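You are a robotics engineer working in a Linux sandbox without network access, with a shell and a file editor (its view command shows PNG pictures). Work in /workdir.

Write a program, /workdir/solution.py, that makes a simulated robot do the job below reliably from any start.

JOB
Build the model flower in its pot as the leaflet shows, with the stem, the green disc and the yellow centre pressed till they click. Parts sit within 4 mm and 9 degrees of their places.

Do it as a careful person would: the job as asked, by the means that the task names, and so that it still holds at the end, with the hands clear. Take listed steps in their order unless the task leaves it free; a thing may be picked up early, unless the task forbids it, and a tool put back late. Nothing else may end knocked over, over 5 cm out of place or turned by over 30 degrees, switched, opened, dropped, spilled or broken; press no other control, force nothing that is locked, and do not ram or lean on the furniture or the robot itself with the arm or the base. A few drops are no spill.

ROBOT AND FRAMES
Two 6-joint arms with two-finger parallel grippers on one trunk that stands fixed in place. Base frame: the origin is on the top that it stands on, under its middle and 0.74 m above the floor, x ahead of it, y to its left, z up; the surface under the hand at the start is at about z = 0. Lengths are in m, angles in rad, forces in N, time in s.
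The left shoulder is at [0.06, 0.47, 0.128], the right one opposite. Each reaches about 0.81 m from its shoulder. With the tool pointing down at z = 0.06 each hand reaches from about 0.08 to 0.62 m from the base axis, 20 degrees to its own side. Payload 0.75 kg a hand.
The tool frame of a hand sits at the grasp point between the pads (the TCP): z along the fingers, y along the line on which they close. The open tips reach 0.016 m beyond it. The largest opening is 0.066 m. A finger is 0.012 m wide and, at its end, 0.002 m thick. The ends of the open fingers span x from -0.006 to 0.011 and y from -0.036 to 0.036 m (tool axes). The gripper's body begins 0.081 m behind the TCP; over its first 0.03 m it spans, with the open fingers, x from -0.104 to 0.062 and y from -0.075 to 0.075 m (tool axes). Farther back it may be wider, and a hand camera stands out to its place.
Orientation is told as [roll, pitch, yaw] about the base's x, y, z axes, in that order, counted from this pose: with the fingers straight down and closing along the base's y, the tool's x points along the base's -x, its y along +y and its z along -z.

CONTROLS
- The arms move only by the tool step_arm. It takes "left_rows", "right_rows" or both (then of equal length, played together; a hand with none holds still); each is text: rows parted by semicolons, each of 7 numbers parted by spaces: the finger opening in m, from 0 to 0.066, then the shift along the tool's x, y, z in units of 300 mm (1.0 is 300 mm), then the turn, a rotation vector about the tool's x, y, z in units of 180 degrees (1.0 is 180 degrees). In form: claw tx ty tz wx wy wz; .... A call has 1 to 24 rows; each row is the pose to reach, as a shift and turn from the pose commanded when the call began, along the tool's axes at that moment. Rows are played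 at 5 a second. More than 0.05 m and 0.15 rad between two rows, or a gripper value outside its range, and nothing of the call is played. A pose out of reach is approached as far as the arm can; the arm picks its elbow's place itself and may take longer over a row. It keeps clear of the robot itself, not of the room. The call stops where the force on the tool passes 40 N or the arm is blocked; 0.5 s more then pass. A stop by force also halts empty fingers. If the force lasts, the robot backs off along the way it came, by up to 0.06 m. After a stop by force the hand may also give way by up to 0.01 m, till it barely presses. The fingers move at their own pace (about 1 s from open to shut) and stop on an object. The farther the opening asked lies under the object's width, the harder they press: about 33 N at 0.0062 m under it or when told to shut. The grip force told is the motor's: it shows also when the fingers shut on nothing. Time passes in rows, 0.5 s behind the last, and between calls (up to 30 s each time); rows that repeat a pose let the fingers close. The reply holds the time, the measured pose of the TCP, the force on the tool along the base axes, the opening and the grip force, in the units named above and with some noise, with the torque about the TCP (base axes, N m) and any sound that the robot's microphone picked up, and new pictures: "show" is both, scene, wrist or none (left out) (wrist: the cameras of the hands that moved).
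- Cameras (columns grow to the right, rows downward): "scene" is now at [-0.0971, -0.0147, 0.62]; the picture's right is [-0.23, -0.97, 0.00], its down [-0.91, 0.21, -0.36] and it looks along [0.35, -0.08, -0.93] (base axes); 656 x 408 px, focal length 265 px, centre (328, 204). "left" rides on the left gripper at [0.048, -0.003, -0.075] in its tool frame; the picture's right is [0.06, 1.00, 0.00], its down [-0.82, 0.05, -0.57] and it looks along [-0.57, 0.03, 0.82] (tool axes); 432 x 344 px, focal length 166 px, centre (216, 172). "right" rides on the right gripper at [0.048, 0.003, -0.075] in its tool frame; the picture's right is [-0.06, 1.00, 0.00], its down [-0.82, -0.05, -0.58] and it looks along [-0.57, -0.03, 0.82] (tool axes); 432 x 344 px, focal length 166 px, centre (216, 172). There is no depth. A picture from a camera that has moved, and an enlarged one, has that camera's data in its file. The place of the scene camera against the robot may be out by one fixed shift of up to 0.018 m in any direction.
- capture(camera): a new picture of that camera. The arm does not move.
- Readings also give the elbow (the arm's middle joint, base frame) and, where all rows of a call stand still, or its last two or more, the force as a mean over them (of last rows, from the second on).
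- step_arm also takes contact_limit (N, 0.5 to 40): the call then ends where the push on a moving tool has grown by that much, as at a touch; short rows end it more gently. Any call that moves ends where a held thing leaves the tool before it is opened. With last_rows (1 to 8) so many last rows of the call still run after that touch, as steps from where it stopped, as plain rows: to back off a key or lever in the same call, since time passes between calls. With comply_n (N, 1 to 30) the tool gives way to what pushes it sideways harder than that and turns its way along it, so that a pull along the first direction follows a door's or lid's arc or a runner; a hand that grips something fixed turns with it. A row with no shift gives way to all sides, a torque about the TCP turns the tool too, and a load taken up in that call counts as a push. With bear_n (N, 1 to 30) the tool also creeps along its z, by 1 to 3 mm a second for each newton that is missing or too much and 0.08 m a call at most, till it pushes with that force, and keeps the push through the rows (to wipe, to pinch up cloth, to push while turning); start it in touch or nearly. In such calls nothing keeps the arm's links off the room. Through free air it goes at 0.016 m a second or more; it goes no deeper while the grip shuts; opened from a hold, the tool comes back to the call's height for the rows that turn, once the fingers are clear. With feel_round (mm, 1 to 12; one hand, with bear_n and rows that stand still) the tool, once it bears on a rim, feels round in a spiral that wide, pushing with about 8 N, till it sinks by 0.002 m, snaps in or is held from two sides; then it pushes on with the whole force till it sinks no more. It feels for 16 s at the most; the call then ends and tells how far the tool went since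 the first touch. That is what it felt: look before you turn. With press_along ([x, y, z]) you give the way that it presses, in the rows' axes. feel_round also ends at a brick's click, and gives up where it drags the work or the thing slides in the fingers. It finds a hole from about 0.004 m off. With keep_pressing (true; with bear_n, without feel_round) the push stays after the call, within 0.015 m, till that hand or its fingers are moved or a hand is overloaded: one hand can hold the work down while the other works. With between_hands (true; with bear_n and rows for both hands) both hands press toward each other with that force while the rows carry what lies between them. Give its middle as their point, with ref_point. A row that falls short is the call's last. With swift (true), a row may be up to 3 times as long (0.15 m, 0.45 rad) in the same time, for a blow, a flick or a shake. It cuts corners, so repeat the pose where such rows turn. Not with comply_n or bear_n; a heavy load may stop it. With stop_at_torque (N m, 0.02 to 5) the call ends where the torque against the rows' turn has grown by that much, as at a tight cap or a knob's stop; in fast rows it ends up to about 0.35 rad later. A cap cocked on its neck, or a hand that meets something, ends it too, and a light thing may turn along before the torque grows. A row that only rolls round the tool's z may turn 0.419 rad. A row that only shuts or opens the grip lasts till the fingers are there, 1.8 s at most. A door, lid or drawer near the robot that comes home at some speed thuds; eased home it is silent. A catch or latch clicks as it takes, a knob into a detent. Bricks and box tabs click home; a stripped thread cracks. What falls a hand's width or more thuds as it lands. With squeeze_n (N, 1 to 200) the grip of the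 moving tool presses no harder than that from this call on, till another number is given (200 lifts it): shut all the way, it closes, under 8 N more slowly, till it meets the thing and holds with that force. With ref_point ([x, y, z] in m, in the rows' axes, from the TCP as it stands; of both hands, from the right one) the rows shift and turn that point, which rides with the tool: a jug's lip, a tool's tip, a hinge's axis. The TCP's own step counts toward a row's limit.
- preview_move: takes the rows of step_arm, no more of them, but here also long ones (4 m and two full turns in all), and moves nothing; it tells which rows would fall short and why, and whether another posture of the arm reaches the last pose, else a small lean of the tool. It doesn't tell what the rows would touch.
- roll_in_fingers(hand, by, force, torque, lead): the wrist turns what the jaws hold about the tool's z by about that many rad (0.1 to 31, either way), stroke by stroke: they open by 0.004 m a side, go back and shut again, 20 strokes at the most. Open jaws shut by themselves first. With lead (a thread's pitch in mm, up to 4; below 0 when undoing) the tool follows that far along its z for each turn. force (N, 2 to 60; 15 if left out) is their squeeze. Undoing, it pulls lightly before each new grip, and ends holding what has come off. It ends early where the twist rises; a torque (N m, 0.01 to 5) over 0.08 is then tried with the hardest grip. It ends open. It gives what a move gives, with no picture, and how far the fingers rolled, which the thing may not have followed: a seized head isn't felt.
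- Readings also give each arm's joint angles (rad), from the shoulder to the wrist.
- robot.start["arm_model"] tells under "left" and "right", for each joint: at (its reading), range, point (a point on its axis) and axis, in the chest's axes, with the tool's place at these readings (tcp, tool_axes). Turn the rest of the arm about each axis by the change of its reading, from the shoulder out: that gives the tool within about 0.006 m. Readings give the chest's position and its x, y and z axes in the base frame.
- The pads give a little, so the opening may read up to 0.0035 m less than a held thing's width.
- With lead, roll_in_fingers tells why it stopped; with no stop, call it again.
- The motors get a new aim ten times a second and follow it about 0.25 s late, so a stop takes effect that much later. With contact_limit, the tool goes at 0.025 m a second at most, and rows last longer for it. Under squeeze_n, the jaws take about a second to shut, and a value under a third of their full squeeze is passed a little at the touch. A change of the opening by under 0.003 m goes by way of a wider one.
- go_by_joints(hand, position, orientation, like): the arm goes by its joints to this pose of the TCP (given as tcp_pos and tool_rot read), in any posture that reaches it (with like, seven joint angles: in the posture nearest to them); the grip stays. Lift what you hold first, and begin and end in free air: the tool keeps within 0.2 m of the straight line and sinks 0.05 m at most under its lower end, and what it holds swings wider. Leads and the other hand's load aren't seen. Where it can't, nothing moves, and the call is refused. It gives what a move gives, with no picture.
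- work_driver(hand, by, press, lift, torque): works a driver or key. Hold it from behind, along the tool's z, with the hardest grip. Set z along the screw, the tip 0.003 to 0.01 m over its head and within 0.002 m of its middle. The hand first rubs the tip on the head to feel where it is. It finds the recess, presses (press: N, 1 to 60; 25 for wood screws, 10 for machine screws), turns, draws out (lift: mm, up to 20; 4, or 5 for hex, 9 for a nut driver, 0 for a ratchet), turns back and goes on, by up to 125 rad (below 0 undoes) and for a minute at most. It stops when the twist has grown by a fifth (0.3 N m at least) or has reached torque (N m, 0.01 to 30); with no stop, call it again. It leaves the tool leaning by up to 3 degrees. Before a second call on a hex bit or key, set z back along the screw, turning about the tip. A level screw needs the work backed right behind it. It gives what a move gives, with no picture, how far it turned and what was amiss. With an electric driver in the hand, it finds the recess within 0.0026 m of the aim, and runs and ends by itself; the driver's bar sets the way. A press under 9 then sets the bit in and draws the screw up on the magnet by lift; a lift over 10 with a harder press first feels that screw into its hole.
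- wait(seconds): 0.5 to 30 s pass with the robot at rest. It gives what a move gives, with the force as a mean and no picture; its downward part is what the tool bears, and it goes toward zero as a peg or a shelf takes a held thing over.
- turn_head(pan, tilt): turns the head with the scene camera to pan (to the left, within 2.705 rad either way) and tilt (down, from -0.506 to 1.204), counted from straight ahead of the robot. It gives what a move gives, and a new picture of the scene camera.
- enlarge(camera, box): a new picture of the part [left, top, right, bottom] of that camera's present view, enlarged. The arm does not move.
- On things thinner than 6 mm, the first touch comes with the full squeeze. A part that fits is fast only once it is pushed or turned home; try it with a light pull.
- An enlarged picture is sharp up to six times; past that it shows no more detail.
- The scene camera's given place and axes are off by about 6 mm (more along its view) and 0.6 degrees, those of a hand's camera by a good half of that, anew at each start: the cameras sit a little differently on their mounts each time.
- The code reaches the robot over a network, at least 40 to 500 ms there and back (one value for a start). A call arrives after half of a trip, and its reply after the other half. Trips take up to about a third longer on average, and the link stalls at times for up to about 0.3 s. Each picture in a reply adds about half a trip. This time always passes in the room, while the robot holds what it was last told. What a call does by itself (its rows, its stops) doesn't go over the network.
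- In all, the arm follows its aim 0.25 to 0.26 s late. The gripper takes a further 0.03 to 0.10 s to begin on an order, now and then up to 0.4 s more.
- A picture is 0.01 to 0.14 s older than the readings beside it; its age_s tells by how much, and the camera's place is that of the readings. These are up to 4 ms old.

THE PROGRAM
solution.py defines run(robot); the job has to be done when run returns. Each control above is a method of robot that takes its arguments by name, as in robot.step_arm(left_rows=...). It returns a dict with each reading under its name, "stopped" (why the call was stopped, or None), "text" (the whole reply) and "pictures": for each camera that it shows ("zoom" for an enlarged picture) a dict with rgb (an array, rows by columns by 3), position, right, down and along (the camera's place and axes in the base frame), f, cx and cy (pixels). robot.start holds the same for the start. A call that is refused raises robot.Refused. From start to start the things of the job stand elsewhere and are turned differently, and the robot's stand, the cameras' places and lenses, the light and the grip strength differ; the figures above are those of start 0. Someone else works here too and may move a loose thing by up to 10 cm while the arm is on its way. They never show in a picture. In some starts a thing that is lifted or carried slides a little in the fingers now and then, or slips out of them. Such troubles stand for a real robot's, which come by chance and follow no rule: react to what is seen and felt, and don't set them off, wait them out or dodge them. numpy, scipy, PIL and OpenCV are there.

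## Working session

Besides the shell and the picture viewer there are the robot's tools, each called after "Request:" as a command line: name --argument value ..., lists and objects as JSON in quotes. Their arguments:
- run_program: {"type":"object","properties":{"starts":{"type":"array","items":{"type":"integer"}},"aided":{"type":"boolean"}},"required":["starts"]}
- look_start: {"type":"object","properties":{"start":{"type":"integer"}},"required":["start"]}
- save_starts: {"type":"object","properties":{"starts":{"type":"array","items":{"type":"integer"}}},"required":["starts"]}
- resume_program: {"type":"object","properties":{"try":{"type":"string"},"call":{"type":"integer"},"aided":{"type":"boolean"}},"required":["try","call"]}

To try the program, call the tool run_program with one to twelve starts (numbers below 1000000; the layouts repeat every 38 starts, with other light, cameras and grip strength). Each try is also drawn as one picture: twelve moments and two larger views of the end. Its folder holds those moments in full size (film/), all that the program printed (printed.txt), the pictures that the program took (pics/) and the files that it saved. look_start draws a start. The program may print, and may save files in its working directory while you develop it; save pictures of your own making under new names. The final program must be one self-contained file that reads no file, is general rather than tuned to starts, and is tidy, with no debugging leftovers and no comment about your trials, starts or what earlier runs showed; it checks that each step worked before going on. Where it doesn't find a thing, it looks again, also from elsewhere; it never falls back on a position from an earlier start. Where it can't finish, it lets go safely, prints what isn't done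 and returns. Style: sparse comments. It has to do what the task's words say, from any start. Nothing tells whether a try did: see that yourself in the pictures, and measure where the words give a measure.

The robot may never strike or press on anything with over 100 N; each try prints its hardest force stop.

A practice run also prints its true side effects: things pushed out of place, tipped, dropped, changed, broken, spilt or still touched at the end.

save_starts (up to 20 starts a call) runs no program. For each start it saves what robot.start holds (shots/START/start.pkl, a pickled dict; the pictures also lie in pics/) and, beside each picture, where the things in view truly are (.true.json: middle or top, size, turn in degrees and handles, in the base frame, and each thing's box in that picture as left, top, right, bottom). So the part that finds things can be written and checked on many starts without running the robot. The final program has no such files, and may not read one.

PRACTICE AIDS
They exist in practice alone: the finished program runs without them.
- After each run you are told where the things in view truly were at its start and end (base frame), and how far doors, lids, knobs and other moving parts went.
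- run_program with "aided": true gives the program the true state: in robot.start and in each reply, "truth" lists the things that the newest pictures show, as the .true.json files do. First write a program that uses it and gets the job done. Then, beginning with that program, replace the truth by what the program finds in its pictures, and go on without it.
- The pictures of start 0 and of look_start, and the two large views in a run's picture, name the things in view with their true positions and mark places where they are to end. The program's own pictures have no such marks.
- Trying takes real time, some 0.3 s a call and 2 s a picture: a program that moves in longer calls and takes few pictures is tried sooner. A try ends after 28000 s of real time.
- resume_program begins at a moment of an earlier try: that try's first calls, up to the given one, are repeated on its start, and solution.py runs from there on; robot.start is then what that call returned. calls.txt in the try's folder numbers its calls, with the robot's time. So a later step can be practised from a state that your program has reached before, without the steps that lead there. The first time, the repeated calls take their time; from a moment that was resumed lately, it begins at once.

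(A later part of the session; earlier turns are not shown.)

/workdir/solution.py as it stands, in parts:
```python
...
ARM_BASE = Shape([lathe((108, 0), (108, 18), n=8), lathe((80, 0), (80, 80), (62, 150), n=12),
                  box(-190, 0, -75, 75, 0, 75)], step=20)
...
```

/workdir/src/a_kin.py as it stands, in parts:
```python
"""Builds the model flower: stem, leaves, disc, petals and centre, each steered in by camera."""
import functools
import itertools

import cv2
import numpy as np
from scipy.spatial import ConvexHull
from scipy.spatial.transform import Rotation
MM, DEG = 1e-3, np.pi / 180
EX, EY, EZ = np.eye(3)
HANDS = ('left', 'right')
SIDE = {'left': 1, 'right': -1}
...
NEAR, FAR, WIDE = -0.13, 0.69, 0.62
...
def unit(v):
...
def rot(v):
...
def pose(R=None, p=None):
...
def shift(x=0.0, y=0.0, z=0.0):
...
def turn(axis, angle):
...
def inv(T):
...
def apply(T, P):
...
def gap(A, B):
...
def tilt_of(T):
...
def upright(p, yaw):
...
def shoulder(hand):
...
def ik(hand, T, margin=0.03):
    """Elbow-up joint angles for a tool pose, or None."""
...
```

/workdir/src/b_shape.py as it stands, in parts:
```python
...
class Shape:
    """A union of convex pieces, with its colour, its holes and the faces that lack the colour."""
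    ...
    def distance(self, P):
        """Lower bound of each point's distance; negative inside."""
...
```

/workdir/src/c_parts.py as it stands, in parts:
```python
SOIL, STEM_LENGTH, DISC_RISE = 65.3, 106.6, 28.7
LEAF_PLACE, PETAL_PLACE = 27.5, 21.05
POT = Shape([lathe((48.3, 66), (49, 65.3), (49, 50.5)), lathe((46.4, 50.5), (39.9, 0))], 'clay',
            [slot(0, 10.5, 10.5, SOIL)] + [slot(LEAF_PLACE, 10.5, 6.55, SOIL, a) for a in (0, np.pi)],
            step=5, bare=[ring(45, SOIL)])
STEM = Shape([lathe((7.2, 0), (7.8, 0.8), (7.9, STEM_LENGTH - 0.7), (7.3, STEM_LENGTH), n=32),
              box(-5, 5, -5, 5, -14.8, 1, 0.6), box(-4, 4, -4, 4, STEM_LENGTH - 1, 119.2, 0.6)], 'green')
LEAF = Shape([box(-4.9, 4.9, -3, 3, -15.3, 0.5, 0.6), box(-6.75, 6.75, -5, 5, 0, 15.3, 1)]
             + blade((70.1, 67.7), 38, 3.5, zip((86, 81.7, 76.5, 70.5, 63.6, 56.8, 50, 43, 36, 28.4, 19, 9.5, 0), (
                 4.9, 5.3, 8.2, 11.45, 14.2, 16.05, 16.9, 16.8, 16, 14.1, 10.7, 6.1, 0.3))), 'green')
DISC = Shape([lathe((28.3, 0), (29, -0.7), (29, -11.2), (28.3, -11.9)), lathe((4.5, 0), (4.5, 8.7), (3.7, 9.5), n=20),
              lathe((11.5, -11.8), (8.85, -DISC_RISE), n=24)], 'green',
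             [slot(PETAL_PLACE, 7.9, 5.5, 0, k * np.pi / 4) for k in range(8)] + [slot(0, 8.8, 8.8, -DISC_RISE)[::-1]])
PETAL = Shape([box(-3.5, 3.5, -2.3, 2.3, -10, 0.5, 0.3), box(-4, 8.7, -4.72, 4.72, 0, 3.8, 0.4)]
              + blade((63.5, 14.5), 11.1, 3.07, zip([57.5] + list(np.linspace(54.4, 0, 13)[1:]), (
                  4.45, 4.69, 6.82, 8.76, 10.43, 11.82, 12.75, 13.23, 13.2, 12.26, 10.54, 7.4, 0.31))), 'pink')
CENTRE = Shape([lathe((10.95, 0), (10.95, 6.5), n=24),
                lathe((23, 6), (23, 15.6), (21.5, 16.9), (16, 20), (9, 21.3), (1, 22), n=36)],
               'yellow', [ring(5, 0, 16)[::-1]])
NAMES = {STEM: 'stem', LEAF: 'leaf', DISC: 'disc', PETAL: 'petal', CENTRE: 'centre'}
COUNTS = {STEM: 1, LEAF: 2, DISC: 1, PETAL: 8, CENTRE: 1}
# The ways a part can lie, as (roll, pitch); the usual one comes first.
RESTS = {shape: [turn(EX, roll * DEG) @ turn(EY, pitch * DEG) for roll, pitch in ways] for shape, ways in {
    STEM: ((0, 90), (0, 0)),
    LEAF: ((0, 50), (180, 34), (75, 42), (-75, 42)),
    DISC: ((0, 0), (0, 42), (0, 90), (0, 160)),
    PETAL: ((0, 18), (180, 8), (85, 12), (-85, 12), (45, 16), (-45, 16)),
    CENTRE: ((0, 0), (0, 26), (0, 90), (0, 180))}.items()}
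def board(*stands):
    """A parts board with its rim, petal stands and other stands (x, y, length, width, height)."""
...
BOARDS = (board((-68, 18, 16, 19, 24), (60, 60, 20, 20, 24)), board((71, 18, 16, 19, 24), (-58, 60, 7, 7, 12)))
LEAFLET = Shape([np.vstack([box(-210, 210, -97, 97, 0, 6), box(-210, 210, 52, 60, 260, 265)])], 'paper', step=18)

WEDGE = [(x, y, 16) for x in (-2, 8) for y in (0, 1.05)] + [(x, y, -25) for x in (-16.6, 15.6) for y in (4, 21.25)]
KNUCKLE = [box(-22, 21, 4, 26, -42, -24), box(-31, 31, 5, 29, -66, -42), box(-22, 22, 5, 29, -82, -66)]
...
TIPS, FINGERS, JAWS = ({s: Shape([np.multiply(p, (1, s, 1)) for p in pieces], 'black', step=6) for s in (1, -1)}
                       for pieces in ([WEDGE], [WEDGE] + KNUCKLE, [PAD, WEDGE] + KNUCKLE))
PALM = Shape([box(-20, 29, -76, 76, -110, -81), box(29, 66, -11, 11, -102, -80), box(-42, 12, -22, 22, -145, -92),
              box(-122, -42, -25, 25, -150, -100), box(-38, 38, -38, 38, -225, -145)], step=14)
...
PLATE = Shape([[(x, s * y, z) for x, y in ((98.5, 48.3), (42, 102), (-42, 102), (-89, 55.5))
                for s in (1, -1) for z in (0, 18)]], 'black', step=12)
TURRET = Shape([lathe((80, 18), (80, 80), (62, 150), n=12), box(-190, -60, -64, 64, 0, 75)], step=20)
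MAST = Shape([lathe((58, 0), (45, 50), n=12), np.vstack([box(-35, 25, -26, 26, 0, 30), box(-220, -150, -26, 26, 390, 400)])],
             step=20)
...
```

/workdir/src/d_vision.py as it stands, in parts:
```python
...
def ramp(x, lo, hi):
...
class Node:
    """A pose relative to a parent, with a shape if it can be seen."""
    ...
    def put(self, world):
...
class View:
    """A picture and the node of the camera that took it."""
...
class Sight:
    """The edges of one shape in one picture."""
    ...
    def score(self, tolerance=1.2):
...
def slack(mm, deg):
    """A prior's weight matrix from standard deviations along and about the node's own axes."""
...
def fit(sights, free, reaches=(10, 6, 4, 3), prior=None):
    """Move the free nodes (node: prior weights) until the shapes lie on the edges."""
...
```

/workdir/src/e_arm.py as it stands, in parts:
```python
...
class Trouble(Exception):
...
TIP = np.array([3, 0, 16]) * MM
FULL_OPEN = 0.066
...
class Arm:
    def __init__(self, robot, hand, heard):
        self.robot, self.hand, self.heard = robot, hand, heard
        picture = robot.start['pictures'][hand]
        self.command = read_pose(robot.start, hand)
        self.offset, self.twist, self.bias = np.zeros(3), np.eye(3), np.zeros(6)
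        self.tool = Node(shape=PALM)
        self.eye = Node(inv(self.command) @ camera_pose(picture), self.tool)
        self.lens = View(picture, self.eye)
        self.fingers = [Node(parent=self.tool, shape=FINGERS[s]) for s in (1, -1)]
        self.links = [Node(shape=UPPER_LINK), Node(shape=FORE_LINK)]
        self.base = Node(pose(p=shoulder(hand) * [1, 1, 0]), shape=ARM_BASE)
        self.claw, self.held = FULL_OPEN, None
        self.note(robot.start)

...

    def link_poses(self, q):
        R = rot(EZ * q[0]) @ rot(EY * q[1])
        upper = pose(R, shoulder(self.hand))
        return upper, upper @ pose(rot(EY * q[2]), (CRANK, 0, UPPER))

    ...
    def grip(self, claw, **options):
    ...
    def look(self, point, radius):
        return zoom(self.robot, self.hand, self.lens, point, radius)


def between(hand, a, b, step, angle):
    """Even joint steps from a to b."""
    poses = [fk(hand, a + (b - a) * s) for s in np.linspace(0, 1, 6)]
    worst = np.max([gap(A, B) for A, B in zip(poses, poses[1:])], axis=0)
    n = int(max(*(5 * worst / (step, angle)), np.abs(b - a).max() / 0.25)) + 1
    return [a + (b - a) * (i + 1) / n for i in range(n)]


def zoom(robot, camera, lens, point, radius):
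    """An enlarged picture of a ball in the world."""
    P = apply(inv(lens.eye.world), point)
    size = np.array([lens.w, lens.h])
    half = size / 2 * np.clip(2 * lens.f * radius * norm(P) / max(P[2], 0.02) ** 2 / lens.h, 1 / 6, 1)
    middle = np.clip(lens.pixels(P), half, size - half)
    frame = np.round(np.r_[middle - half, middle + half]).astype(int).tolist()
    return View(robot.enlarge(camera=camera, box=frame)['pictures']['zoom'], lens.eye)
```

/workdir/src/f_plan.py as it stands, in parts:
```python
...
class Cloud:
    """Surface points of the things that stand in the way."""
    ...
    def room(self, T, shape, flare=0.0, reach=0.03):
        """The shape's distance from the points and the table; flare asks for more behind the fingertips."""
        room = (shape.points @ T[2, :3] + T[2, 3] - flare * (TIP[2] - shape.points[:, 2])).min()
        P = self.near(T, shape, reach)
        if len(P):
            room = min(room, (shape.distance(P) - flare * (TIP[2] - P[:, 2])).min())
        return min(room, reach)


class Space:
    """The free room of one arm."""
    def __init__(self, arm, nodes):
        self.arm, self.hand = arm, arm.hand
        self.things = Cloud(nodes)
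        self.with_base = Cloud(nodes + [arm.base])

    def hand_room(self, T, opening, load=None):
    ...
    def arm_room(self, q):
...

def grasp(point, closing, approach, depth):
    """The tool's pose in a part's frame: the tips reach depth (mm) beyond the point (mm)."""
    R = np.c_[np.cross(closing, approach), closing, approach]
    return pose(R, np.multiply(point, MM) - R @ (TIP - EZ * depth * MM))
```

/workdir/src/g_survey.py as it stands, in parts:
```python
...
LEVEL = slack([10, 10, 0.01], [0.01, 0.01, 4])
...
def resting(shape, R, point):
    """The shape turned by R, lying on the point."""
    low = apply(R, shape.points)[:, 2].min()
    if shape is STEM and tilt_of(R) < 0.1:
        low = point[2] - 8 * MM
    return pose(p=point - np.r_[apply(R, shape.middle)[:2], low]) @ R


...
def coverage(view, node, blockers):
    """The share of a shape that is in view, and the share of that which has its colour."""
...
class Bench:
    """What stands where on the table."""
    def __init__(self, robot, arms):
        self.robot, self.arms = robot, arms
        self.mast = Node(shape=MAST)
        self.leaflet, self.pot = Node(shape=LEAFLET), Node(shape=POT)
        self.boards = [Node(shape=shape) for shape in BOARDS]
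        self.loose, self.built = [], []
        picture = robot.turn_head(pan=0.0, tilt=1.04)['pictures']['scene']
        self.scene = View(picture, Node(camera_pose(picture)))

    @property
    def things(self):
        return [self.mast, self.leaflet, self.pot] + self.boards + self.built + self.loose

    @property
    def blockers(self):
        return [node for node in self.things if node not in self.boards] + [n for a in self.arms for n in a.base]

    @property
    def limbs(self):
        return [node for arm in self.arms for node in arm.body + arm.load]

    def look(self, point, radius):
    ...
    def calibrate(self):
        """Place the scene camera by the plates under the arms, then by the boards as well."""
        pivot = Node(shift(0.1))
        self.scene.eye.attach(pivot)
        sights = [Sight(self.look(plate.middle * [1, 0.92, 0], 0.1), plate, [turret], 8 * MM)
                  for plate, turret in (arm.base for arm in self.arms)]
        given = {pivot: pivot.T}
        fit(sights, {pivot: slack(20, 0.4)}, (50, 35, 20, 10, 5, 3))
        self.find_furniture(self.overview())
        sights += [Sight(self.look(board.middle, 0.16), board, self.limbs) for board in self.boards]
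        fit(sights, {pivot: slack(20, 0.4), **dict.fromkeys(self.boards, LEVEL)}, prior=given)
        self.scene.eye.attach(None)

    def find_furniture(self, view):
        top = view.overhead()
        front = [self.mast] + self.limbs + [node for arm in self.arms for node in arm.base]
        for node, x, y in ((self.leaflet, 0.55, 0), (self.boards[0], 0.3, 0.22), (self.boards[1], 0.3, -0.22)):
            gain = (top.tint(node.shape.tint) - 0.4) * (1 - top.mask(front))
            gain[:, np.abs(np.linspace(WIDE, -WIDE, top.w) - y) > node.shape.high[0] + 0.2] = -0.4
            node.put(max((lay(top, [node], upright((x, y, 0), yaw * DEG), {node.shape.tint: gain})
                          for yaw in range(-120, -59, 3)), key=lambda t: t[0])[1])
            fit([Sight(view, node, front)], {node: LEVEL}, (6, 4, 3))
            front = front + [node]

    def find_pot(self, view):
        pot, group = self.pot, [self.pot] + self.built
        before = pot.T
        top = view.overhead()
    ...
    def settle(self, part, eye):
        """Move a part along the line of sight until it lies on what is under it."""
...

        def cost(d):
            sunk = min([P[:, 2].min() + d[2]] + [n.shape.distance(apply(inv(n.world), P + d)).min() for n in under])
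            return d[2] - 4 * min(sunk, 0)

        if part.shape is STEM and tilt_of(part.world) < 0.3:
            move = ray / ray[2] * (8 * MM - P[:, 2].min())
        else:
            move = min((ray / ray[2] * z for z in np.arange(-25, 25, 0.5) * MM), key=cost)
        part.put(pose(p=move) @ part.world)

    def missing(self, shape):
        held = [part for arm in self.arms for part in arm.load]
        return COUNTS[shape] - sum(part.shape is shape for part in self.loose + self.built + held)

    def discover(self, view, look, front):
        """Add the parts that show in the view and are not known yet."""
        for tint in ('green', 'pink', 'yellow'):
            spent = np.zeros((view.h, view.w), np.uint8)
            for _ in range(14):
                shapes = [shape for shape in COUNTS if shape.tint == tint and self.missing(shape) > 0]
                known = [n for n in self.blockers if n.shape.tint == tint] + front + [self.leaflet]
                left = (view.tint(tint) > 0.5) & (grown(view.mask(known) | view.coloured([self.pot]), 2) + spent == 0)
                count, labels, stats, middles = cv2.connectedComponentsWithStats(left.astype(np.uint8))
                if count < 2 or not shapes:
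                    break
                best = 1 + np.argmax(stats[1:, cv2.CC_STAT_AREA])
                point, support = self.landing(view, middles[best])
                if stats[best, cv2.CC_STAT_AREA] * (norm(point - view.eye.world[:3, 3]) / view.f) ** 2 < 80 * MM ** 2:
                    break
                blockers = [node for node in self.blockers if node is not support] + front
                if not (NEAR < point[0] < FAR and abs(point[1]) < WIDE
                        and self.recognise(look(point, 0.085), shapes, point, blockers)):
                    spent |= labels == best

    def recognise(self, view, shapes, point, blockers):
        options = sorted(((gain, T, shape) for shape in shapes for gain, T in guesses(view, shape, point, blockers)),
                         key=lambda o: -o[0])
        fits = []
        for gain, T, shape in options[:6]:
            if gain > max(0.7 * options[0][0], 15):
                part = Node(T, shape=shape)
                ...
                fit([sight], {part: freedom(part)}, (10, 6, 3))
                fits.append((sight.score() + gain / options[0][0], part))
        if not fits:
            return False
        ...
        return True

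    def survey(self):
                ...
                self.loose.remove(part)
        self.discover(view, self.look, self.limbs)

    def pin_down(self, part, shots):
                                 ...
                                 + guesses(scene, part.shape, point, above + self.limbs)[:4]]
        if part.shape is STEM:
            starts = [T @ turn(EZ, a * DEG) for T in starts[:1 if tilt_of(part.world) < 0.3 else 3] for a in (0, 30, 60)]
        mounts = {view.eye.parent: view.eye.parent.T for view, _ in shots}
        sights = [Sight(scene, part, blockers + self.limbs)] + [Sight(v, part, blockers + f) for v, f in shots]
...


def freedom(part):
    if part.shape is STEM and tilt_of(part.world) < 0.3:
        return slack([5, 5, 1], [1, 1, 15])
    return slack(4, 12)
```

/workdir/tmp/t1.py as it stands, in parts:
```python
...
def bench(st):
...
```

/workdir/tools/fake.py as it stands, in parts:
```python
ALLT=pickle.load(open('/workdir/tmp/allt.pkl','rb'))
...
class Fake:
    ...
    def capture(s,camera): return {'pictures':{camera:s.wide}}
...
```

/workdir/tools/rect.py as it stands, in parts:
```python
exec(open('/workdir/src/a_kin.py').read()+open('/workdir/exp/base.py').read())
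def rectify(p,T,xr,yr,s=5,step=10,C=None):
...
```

```bash
cd /workdir && python - <<'E'
s=open('src/a_kin.py').read()
s=s.replace("import functools\nimport itertools\n","import collections\nimport dataclasses\nimport functools\nimport heapq\nimport itertools\n")
s=s.replace("from scipy.spatial import ConvexHull","from scipy.optimize import linear_sum_assignment\nfrom scipy.spatial import ConvexHull")
open('src/a_kin.py','w').write(s)

s=open('src/c_parts.py').read()
i=s.index("PAD = ");j=s.index("PALM =")
s=s[:i]+"""TIPS, KNUCKLES, FINGERS = ({s: Shape([np.multiply(p, (1, s, 1)) for p in pieces], 'black', step=6) for s in (1, -1)}
                           for pieces in ([WEDGE], [np.vstack(KNUCKLE[:2])], [WEDGE] + KNUCKLE))
"""+s[j:]
s=s.replace("""LEAFLET = ""","""STEM_STAND = shift(60 * MM, 60 * MM, 23.3 * MM)
LEAFLET = """)
s=s.replace("""# The ways a part can lie""","""# Places of the parts: petals and centre on the disc, the others on the pot.
SEATS = {shape: [turn(EZ, 2 * np.pi * k / ways) @ shift(out * MM, 0, up * MM) for k in range(ways)]
         for shape, ways, out, up in ((STEM, 4, 0, SOIL), (LEAF, 2, LEAF_PLACE, SOIL), (PETAL, 8, PETAL_PLACE, 0),
                                      (DISC, 4, 0, SOIL + STEM_LENGTH + DISC_RISE), (CENTRE, 12, 0, 0))}
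# How far above its place a part begins to enter.
ENTRY = {STEM: 14.8 * MM, LEAF: 15.3 * MM, DISC: 12.6 * MM, PETAL: 10 * MM, CENTRE: 9.5 * MM}
CLICKING = (STEM, DISC, CENTRE)
# The ways a part can lie""")
open('src/c_parts.py','w').write(s)

s=open('src/e_arm.py').read()
s=s.replace("""        self.base = Node(pose(p=shoulder(hand) * [1, 1, 0]), shape=ARM_BASE)
        self.claw, self.held = FULL_OPEN, None
""","""        self.base = [Node(pose(p=shoulder(hand) * [1, 1, 0]), shape=shape) for shape in (PLATE, TURRET)]
        self.claw, self.held, self.hold, self.way_out = FULL_OPEN, None, None, None
""")
s=s.replace("""    def link_poses(""","""    @property
    def load(self):
        return [self.held] if self.held else []

    def link_poses(""")
s=s.replace("""        return zoom(self.robot, self.hand, self.lens, point, radius)
""","""        return zoom(self.robot, self.hand, self.lens, point, radius)

    def overview(self):
        return View(self.robot.capture(camera=self.hand)['pictures'][self.hand], self.eye)

    def snapshot(self, point, radius):
        \"\"\"A picture and the fingers in it, which stay behind when the arm moves on.\"\"\"
        view, tool = self.look(point, radius), Node(self.tool.T)
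        view.eye = Node(self.eye.T, tool)
        return view, [Node(finger.T, tool, finger.shape) for finger in self.fingers]

    def calibrate(self):
        \"\"\"Place the hand's camera by where it sees the fingertips.\"\"\"
        sights = []
        for claw in (0.02, FULL_OPEN):
            self.grip(claw)
            view = self.overview()
            sights += [Sight(view, Node(finger.T, self.tool, TIPS[s]), [Node(finger.T, self.tool, KNUCKLES[s])])
                       for finger, s in zip(self.fingers, (1, -1))]
        self.eye.T[:3, 3] = 0.048, -0.003 * SIDE[self.hand], -0.075
        fit(sights, {self.eye: slack(3, 0.4)}, (16, 12, 8, 5, 3, 3))
""")
open('src/e_arm.py','w').write(s)

s=open('src/f_plan.py').read()
s=s[:s.index("\n\ndef grasp(")]
s=s.replace("self.with_base = Cloud(nodes + [arm.base])","self.with_base = Cloud(nodes + arm.base)")
s=s.replace("""        \"\"\"The shape's distance from the points and the table; flare asks for more behind the fingertips.\"\"\"
        room = (shape.points @ T[2, :3] + T[2, 3] - flare * (TIP[2] - shape.points[:, 2])).min()
""","""        \"\"\"The shape's distance from points, table and wall; flare asks for more behind the fingertips.\"\"\"
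        x, _, z = apply(T, shape.points).T
        room = min((z - flare * (TIP[2] - shape.points[:, 2])).min(), FAR - x.max())
""")
open('src/f_plan.py','w').write(s)

s=open('src/g_survey.py').read()
s=s.replace("""    if shape is STEM and tilt_of(R) < 0.1:
        low = point[2] - 8 * MM
""","")
s=s.replace("""        self.leaflet, self.pot = Node(shape=LEAFLET), Node(shape=POT)
""","""        self.leaflet, self.pot = Node(upright((FAR, 0, 0), -np.pi / 2), shape=LEAFLET), Node(shape=POT)
""")
s=s.replace("""        self.find_furniture(self.overview())
        sights += [Sight(self.look(board.middle, 0.16), board, self.limbs) for board in self.boards]
""","""        sights += self.find_furniture(self.overview())
""")
s=s.replace("""            front = front + [node]
""","""            front = front + [node]
        sights = [Sight(self.look(board.middle, 0.15), board, self.blockers + self.limbs) for board in self.boards]
        fit(sights, dict.fromkeys(self.boards, LEVEL))
        return sights
""")
i=s.index("        def cost(d):");j=s.index("    def missing(")
s=s[:i]+"""        def cost(d):
            air = min([P[:, 2].min() + d[2]] + [n.shape.distance(apply(inv(n.world), P + d)).min() for n in under])
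            return abs(air) + 0.15 * abs(d[2])

        if not self.in_stand(part):
            part.put(pose(p=min((ray / ray[2] * z for z in np.arange(-25, 25, 0.5) * MM), key=cost)) @ part.world)

    def in_stand(self, part):
        return part.shape is STEM and gap(part.world, self.boards[0].world @ STEM_STAND)[0] < 0.006

"""+s[j:]
s=s.replace("""        self.discover(view, self.look, self.limbs)
""","""        stem = Node(self.boards[0].world @ STEM_STAND, shape=STEM)
        if self.missing(STEM) and coverage(view, stem, self.things + self.limbs)[1] > 0.8:
            self.loose.append(stem)
        self.discover(view, self.look, self.limbs)
""")
s=s.replace("""                fits.append((sight.score() + gain / options[0][0], part))
""","""                usual = abs(tilt_of(T) - tilt_of(RESTS[shape][0])) < 0.1
                fits.append((sight.score() + gain / options[0][0] + 0.1 * usual, part))
""")
s=s.replace("""        if part.shape is STEM:
            starts = [T @ turn(EZ, a * DEG) for T in starts[:1 if tilt_of(part.world) < 0.3 else 3] for a in (0, 30, 60)]
""","""        if self.in_stand(part):
            starts, blockers = starts[:1], blockers + self.boards
        elif part.shape is STEM:
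            starts = [T @ turn(EZ, a * DEG) for T in starts[:4] for a in (0, 30, 60)]
""")
s=s.replace("""        return slack([5, 5, 1], [1, 1, 15])
    return slack(4, 12)""","""        return slack([5, 5, 1], [1, 1, 5])
    return slack(6, 12)""")
open('src/g_survey.py','w').write(s)
E
cat > src/h_holds.py <<'E'


# ---------------------------------------------------------------- ways to hold the parts

NEVER = np.inf
STANDOFF, HOVER, LIFT = 0.06, 0.024, 0.03


@dataclasses.dataclass(eq=False)
class Hold:
    """A hand on a part: the tool's pose in the part's frame, and how ill that suits putting the part in."""
    hand: str
    T: np.ndarray
    zone: str
    width: float
    cost: float


def pinch(point, closing, down, lean, depth):
    """Both tool poses that lean from down and reach depth (mm) past the point (mm) with their lowest corner."""
    approach = rot(closing * lean * DEG) @ down
    angle = max(abs(lean) * DEG, 1e-3)
    inset = min(depth / 2 / np.sin(angle), 5)
    back = depth / np.cos(angle) - inset * np.tan(angle)
    for y in (closing, -closing):
        R = np.c_[np.cross(y, approach), y, approach]
        on_tool = TIP + np.array([np.sign(R[:, 0] @ down) * (5 - inset), 0, -back]) * MM
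        yield pose(R, np.multiply(point, MM) - R @ on_tool)


def holds(zone, width, point, depth, ways, leans, cost=lambda lean, T: NEVER):
    return [Hold(hand, T, zone, width * MM, cost(lean, T)) for hand in HANDS for closing, down in ways
            for lean in leans for T in pinch(point, closing, down, lean, depth)]


def all_round(down, step=30):
    return [(rot(EZ * a * DEG) @ EY, rot(EZ * a * DEG) @ down) for a in range(0, 360, step)]


def blade_holds(width, thick, point, slope, cost):
    along, _, normal = rot(-EY * slope * DEG).T
    flat = [(normal, rot(normal * a * DEG) @ -along) for a in range(-120, 121, 30)]
    return (holds('blade', width, point, 3.3, [(EY, -normal)], range(-45, 46, 15), lambda lean, T: cost)
            + holds('blade', width, point, 3.3, [(EY, normal)], range(-40, 41, 20))
            + holds('blade', thick, point, 4, flat, [0]))


HOLDS = {
    STEM: holds('middle', 15.8, (0, 0, 60), 9, all_round(-EX), (-45, -30, 0),
                lambda lean, T: (lean + 45) / 45 + 2 * (T[2, 0] < 0))
    + holds('foot', 15.8, (0, 0, 14), 9, all_round(-EX), (0, 30)),
    LEAF: holds('root', 10, (-2.5, 0, 10), 5, [(EY, -EZ)], (-60, -45, -30, -15, -6, 0, 6, 12, 20), lambda lean, T: 0)
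    + holds('root', 10, (0, 0, 8), 4, [(EY, EX)], (-15, 0, 15))
    + holds('root', 6, (0, 0, -9), 5, [(EY, EZ)], range(-60, 61, 20)) + blade_holds(33.8, 3.5, (34.9, 0, 38), 38, 4),
    DISC: holds('peg', 9, (0, 0, 5), 4.2, all_round(-EZ), (10, 25, 40), lambda lean, T: lean / 50)
    + holds('rim', 58, (0, 0, -5), 7, all_round(-EZ), (20, 50), lambda lean, T: 1.5)
    + holds('hub', 19.5, (0, 0, -24), 5, all_round(EZ, 45), (20, 60)),
    PETAL: holds('root', 9.4, (2, 0, 2), 4.5, [(EY, -EZ)], range(-50, 11, 10), lambda lean, T: abs(lean + 15) / 70)
    + holds('root', 9.4, (-0.5, 0, 2), 4.5, [(EY, -EZ)], (20, 28, 36, 45), lambda lean, T: lean / 45)
    + holds('root', 4.6, (0, 0, -6), 4, [(EY, EZ)], range(-40, 41, 20)) + blade_holds(26.4, 3, (40, 0, 8.3), 11, 8),
    CENTRE: holds('rim', 46, (0, 0, 12), 5.5, all_round(-EZ), (10, 25, 40), lambda lean, T: lean / 50)
    + holds('hub', 21.9, (0, 0, 2), 3.3, all_round(EZ, 45), (10, 40))
    + holds('hub', 22, (0, 0, 11), 2, [(EZ, down) for _, down in all_round(EX)], [0]),
}


def freeing(hold):
    """The opening that lets go of a part."""
    return min(hold.width + (0.004 if hold.width < 0.0095 else 0.012), FULL_OPEN)


def strain(q):
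    return 0.4 * abs(q[3]) + 0.1 * abs(q[5]) + ramp(q[4], 0.6, 0.25) + ramp(q[2], 0.95, 0.6) + ramp(abs(q[5]), 2.7, 3)


def risk(room):
    return NEVER if room < -1.5 * MM else max(4 - room / MM, 0) ** 2 / 9


def gripper(T, opening):
    return [Node(T, shape=PALM)] + [Node(T @ shift(y=s * opening / 2), shape=FINGERS[s]) for s in (1, -1)]


Step = collections.namedtuple('Step', 'kind hold where')


class Planner:
    """Finds the cheapest chain of picking, passing, setting down and putting in for one part."""
    PASS, REST = 3.5, 3.0

    def __init__(self, bench, part, seats, doubts, rng):
        self.bench, self.part, self.shape, self.seats, self.doubts, self.rng = bench, part, part.shape, seats, doubts, rng
        self.others = [node for node in bench.things if node is not part]
        self.spaces = {arm.hand: Space(arm, self.others) for arm in bench.arms}
        self.finish, self.on_spot = functools.cache(self.finish), functools.cache(self.on_spot)

    def through(self, hand, stops, opening, margin=0.1):
        """The cost of passing tool poses, each with the extra room that it needs."""
        joints, space = [], self.spaces[hand]
        for T, _ in stops:
            joints.append(ik(hand, T, margin))
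            if joints[-1] is None or np.abs(joints[-1] - joints[0]).max() > 1:
                return NEVER
        room = 1.0
        for T, extra in stops:
            room = min(room, space.hand_room(T, opening) - extra * MM)
            if risk(room) == NEVER:
                return NEVER
        return risk(min(room, space.arm_room(joints[0]) - 0.012)) + max(map(strain, joints))

    def pick(self, hold, at):
        """Cost and opening for taking the part where it lies."""
        T = at @ hold.T
        if T[2, 2] > -0.4:
            return NEVER, None
        stops = [(T @ shift(z=-back), extra) for back, extra in ((0, 0), (STANDOFF, 7), (0.012, 0), (0.03, 1))]
        stops.append((shift(z=LIFT) @ T, 0))
        wide, narrow = (min(hold.width + more, FULL_OPEN) for more in (0.015, 0.007))
        cost = self.through(hold.hand, stops, wide)
        return min((cost, wide), (0.6 + self.through(hold.hand, stops, narrow), narrow)) if cost > 1.2 else (cost, wide)

    def insertion(self, hold, at):
        if hold.cost == NEVER:
            return NEVER
        entry = ENTRY[self.shape]
        T = at @ shift(z=entry - 6 * MM) @ hold.T
        stops = [(T, -2), (shift(z=HOVER + 6 * MM) @ T, 5), (T @ shift(z=-0.04), 0), (shift(z=0.008) @ T, 0)]
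        return hold.cost + self.through(hold.hand, stops, freeing(hold), 0.1 if hold in HOLDS[self.shape] else 0.04)

    def finish(self, hold):
        """Cost and seat for putting the part in with this hold."""
        cost, seat = min(((self.insertion(hold, seat.world) + extra, seat) for seat, extra in self.seats.items()),
                         key=lambda option: option[0])
        if self.shape is DISC and hold in HOLDS[DISC]:
            # The hidden socket may lie an eighth of a turn further round.
            cost = max(cost, min(self.insertion(hold, s.world @ turn(EZ, np.pi / 4)) for s in self.seats))
        return cost + self.doubt('insert', hold), seat

    def doubt(self, kind, hold):
        return sum(2.5 / (1 + (gap(hold.T, bad.hold.T)[1] / 0.3) ** 2) for bad in self.doubts
                   if (bad.kind, bad.hold.hand, bad.hold.zone) == (kind, hold.hand, hold.zone))

    @functools.cached_property
    def spots(self):
        """Poses in which the part would lie flat and free, the roomiest first."""
        P = Cloud(self.others + [node for arm in self.bench.arms for node in arm.base]).P
        found = []
        for x, y, yaw in self.rng.uniform((0.06, -0.42, 0), (0.52, 0.42, 2 * np.pi), (1500, 3)):
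            T = resting(self.shape, turn(EZ, yaw) @ RESTS[self.shape][0], np.array([x, y, 0]))
            near = P[(np.abs(P[:, 0] - x) < 0.12) & (np.abs(P[:, 1] - y) < 0.12)]
            R = rot(EZ * yaw)[:2, :2]
            own = apply(T, self.shape.points)[:, :2] @ R
            flat = near[:, :2] @ R
            away = np.maximum(own.min(0) - flat, flat - own.max(0)).max(1)
            free = away[near[:, 2] > 6.5 * MM].min(initial=0.05)
            if free > 0.012:
                found.append((-min(free, 0.035), len(found), shift(z=near[away < 0.005, 2].max(initial=0)) @ T))
        return [T for _, _, T in sorted(found)[:300]]

    def on_spot(self, hold, index):
        return self.pick(hold, self.spots[index])[0]

    def rest(self, first, second):
        """Cost and pose for setting the part down so that it can be taken with the second hold."""
        best, tried = (NEVER, None), 0
        for index, T in enumerate(self.spots):
            if all(ik(h.hand, T @ h.T, 0.1) is not None for h in (first, second)):
                cost = self.on_spot(second, index) + 0.5 * self.on_spot(first, index)
                best = min(best, (cost, T), key=lambda option: option[0])
                tried += 1 if cost == NEVER else 5
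                if tried > 60:
                    break
        return best

    def meeting(self, first, second):
        """Cost and pose of the part for passing it from the first hold to the second."""
        giver = Cloud(gripper(first.T, freeing(first)))
        room = min(node.shape.distance(apply(inv(node.T), giver.P)).min()
                   for back in (0, 0.03) for node in gripper(second.T @ shift(z=-back), second.width + 0.015))
        best, found = (NEVER, None), 0
        if room < 6 * MM:
            return best
        across = unit(sum(-SIDE[h.hand] * h.T[:3, 2] for h in (first, second)))
        common = unit(first.T[:3, 2] + second.T[:3, 2] + 1e-4 * np.cross(across, first.T[:3, 1]))
        side = unit(np.cross(across, common))
        facing = np.array([np.cross(across, side), across, -side])
        for _ in range(120):
            R = rot(self.rng.normal(0, 0.3, 3)) @ rot(EY * self.rng.uniform(0, 2 * np.pi)) @ facing
            R *= np.sign(np.linalg.det(R))
            T = pose(R, self.rng.uniform((0.1, -0.22, 0.1), (0.42, 0.22, 0.38)))
            if all(ik(h.hand, T @ h.T, 0.15) is not None for h in (first, second)):
                cost = 3 * T[2, 3] + risk(self.spaces['left'].things.room(T, self.shape) - 0.025) + 0.5 * sum(
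                    self.through(h.hand, [(T @ h.T @ shift(z=-back), 24) for back in (0, STANDOFF)], FULL_OPEN, 0.15)
                    for h in (first, second))
                best = min(best, (cost + risk(room - 8 * MM), T), key=lambda option: option[0])
                found += cost < NEVER
                if found > 5:
                    break
        return best

    def changes(self, hold):
        """The holds that can follow on this one, and how."""
        def from_above(h):
            return (RESTS[self.shape][0] @ h.T)[2, 2] < -0.4

        for other in HOLDS[self.shape]:
            if from_above(hold) and from_above(other):
                yield self.REST, 'rest', other
            if other.hand != hold.hand and other.zone != hold.zone and other.T[:3, 2] @ hold.T[:3, 2] < 0.35:
                yield self.PASS, 'pass', other

    def plan(self, held=None):
        """The steps from where the part lies, or from the hold that has it, to its seat."""
        starts = [(0.0, held, [])] if held else [
            (cost + self.doubt('pick', hold), hold, [Step('pick', hold, opening)])
            for hold in HOLDS[self.shape] for cost, opening in [self.pick(hold, self.part.world)] if cost < NEVER]
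        queue, order, done, budget = [], itertools.count(), set(), 250

        def offer(cost, ahead, *entry):
            if cost + ahead < NEVER:
                heapq.heappush(queue, (cost + ahead, next(order), cost, *entry))

        def ahead_of(hold):
            return min(self.finish(hold)[0], self.REST + 4)

        for cost, hold, steps in starts:
            offer(cost, 0, 'reached', hold, steps, None)
        while queue:
            _, _, cost, kind, hold, steps, before = heapq.heappop(queue)
            if kind == 'finished':
                return steps
            if kind == 'spread':
                for price, change, other in self.changes(hold):
                    offer(cost + price + self.doubt(change, other), 1.5 + ahead_of(other), change, other, steps, hold)
            elif kind == 'reached' and hold not in done:
                done.add(hold)
                price, seat = self.finish(hold)
                offer(cost + price, 0, 'finished', hold, steps + [Step('insert', hold, seat)], None)
                offer(cost, self.REST + 1.5, 'spread', hold, steps, None)
            elif hold not in done and budget > 0:
                price, where = (self.rest if kind == 'rest' else self.meeting)(before, hold)
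                offer(cost + price, ahead_of(hold), 'reached', hold, steps + [Step(kind, hold, where)], None)
                budget -= 1
        raise Trouble('no way found to bring the %s to its place' % NAMES[self.shape])
E
python - <<'E'
s=open('/workdir/src/h_holds.py').read()
s=s.replace("""        common = unit(first.T[:3, 2] + second.T[:3, 2] + 1e-4 * np.cross(across, first.T[:3, 1]))
        side = unit(np.cross(across, common))
        facing = np.array([np.cross(across, side), across, -side])
""","""        facing = Rotation.align_vectors([EY], [across])[0].as_matrix()
""").replace("""            R *= np.sign(np.linalg.det(R))
""","")
open('/workdir/src/h_holds.py','w').write(s)
s=open('/workdir/src/g_survey.py').read()
s=s.replace("""    def discover(""","""    def seats(self, shape):
        \"\"\"The places that are still free for parts of this shape.\"\"\"
        base = next(n for n in self.built if n.shape is DISC) if shape in (PETAL, CENTRE) else self.pot
        return [Node(T, base) for T in SEATS[shape]
                if not any(part.shape is shape and gap(part.T, T)[0] < 0.008 for part in self.built)]

    def discover(""")
open('/workdir/src/g_survey.py','w').write(s)
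E
cat > tmp/t3.py <<'E'
exec(open('tools/lib.py').read());exec(open('tools/fake.py').read())
class FA:
    link_poses=Arm.link_poses
    def __init__(s,h): s.hand=h;s.base=[Node(pose(p=shoulder(h)*[1,1,0]),shape=sh) for sh in (PLATE,TURRET)];s.load=[];s.body=[]
def world(st):
    b=Bench.__new__(Bench);b.arms=[FA(h) for h in HANDS];N=[n for n in map(from_truth,ALLT[st]) if n];b.mast=Node(shape=MAST)
    b.pot=[n for n in N if n.shape is POT][0];b.leaflet=([n for n in N if n.shape is LEAFLET]+[Node(upright((.58,0,0),-np.pi/2),shape=LEAFLET)])[0]
    b.boards=[n for n in N if n.shape in BOARDS];b.loose=[n for n in N if n.shape in COUNTS];b.built=[]
    for n in b.loose:
        t=tilt_of(n.world)/DEG;m=n.middle;R=None;y=np.arctan2(-n.T[0,1],n.T[1,1])
        if t>120: R=RESTS[n.shape][1]
        elif n.shape is PETAL and t>40: R=turn(EX,t*DEG)@turn(EY,.2)
        elif n.shape is LEAF and t>70: R=RESTS[LEAF][2]
        if R is not None: n.T=turn(EZ,y)@R;n.T[:3,3]=m-n.T[:3,:3]@n.shape.middle
        if n.shape is not STEM: b.settle(n,Node(pose(p=m+EZ)))
    return b
rng=np.random.default_rng(0)
def choose(b,shape):
    parts=[p for p in b.loose if p.shape is shape];seats=b.seats(shape)
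    if COUNTS[shape]==1: return parts[0],dict.fromkeys(seats,0)
    H=[h for h in HOLDS[shape] if h.cost<NEVER];P=[Planner(b,p,{},[],rng) for p in parts]
    picks=np.array([[pl.pick(h,pl.part.world)[0] for h in H] for pl in P]);puts=np.array([[P[0].insertion(h,s.world) for s in seats] for h in H])
    C=np.minimum((picks[:,:,None]+puts).min(1),8);r,c=linear_sum_assignment(C);k=np.argmin(C[r,c])
    return parts[r[k]],{s:2.0*(i!=c[k]) for i,s in enumerate(seats)}
for st in map(int,sys.argv[1:]):
    b=world(st);out=[];t0=time.time()
    for sh in COUNTS:
        while any(p.shape is sh for p in b.loose):
            p,seats=choose(b,sh);pl=Planner(b,p,seats,[],rng)
            try:
                S=pl.plan();seat=S[-1].where
                out.append(NAMES[sh][0].upper()+':'+S[0].hold.hand[0]+''.join({'rest':'_','pass':'^'}[s.kind]+s.hold.hand[0] for s in S[1:-1])+('!' if S[-1].hold.zone=='blade' else '')+'%.0f/%.0f'%(pl.pick(S[0].hold,p.world)[0],pl.insertion(S[-1].hold,seat.world)))
            except Trouble: out.append(NAMES[sh].upper()+'-FAIL');seat=list(seats)[0]
            b.loose.remove(p);p.parent=seat.parent;p.T=seat.T@(turn(EY,.1)@shift(z=.001) if sh is PETAL else np.eye(4));b.built.append(p)
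    print(st,'t%.0f'%(time.time()-t0),' '.join(out),flush=True)
E
export OMP_NUM_THREADS=1 OPENBLAS_NUM_THREADS=1; (timeout 500 python tmp/t3.py 0 1 2 3 > tmp/o1 2>&1 &  timeout 500 python tmp/t3.py 5 6 8 37 > tmp/o2 2>&1; wait); cat tmp/o1 tmp/o2
```

```text
0 t6 S:l0/0 L:r0/2 L:l!0/4 D:r1/1 P:l0/0 P:l0/1 P:l0/1 P:l0/1 P:l0/1 P:r1/1 P:r0/2 P:r1/1 C:l0/1
1 t6 S:l0/0 L:l0/2 L:r!0/4 D:r0/0 P:r0/0 P:r0/0 P:r0/1 P:r0/0 P:l1/1 P:l1/1 P:l1/1 PETAL-FAIL C:l0/1
2 t7 S:r0/0 L:l0/2 L:r2/2 D:r0/1 P:r0/0 P:r0/1 P:r0/1 P:r0/0 P:l0/1 P:l0/1 P:r1/1 P:l1/1 C:l2/2
3 t5 S:r0/0 L:r0/2 L:l1/2 D:r0/1 P:r0/0 P:r0/0 P:l0/1 P:r0/1 P:r1/1 P:l0/2 P:l^r3/1 PETAL-FAIL C:l0/1
5 t7 S:l0/0 L:r0/3 L:l^r1/1 D:r0/1 P:l0/0 P:l0/1 P:l0/0 P:r0/1 P:r0/1 P:l0/1 P:r0/1 P:l2/0 C:l0/0
6 t7 S:l0/0 L:l1/2 L:l_r0/1 D:r0/1 P:l0/0 P:l0/0 P:r0/0 P:r0/1 P:r0/1 P:l0/1 P:r^l2/1 P:r_l0/1 C:l0/0
8 t6 S:l0/0 L:l0/2 L:r_l0/1 D:l0/1 P:l0/0 P:l0/1 P:l0/1 P:l0/1 P:r0/1 P:l^r0/1 P:r_l0/1 P:r^l_r1/1 C:l0/1
37 t6 S:l0/0 L:l1/2 L:r^l!0/4 D:r0/1 P:r0/0 P:l0/0 P:r0/0 P:l0/0 P:l0/1 P:r0/1 P:l1/1 P:l0/1 C:l0/0
```

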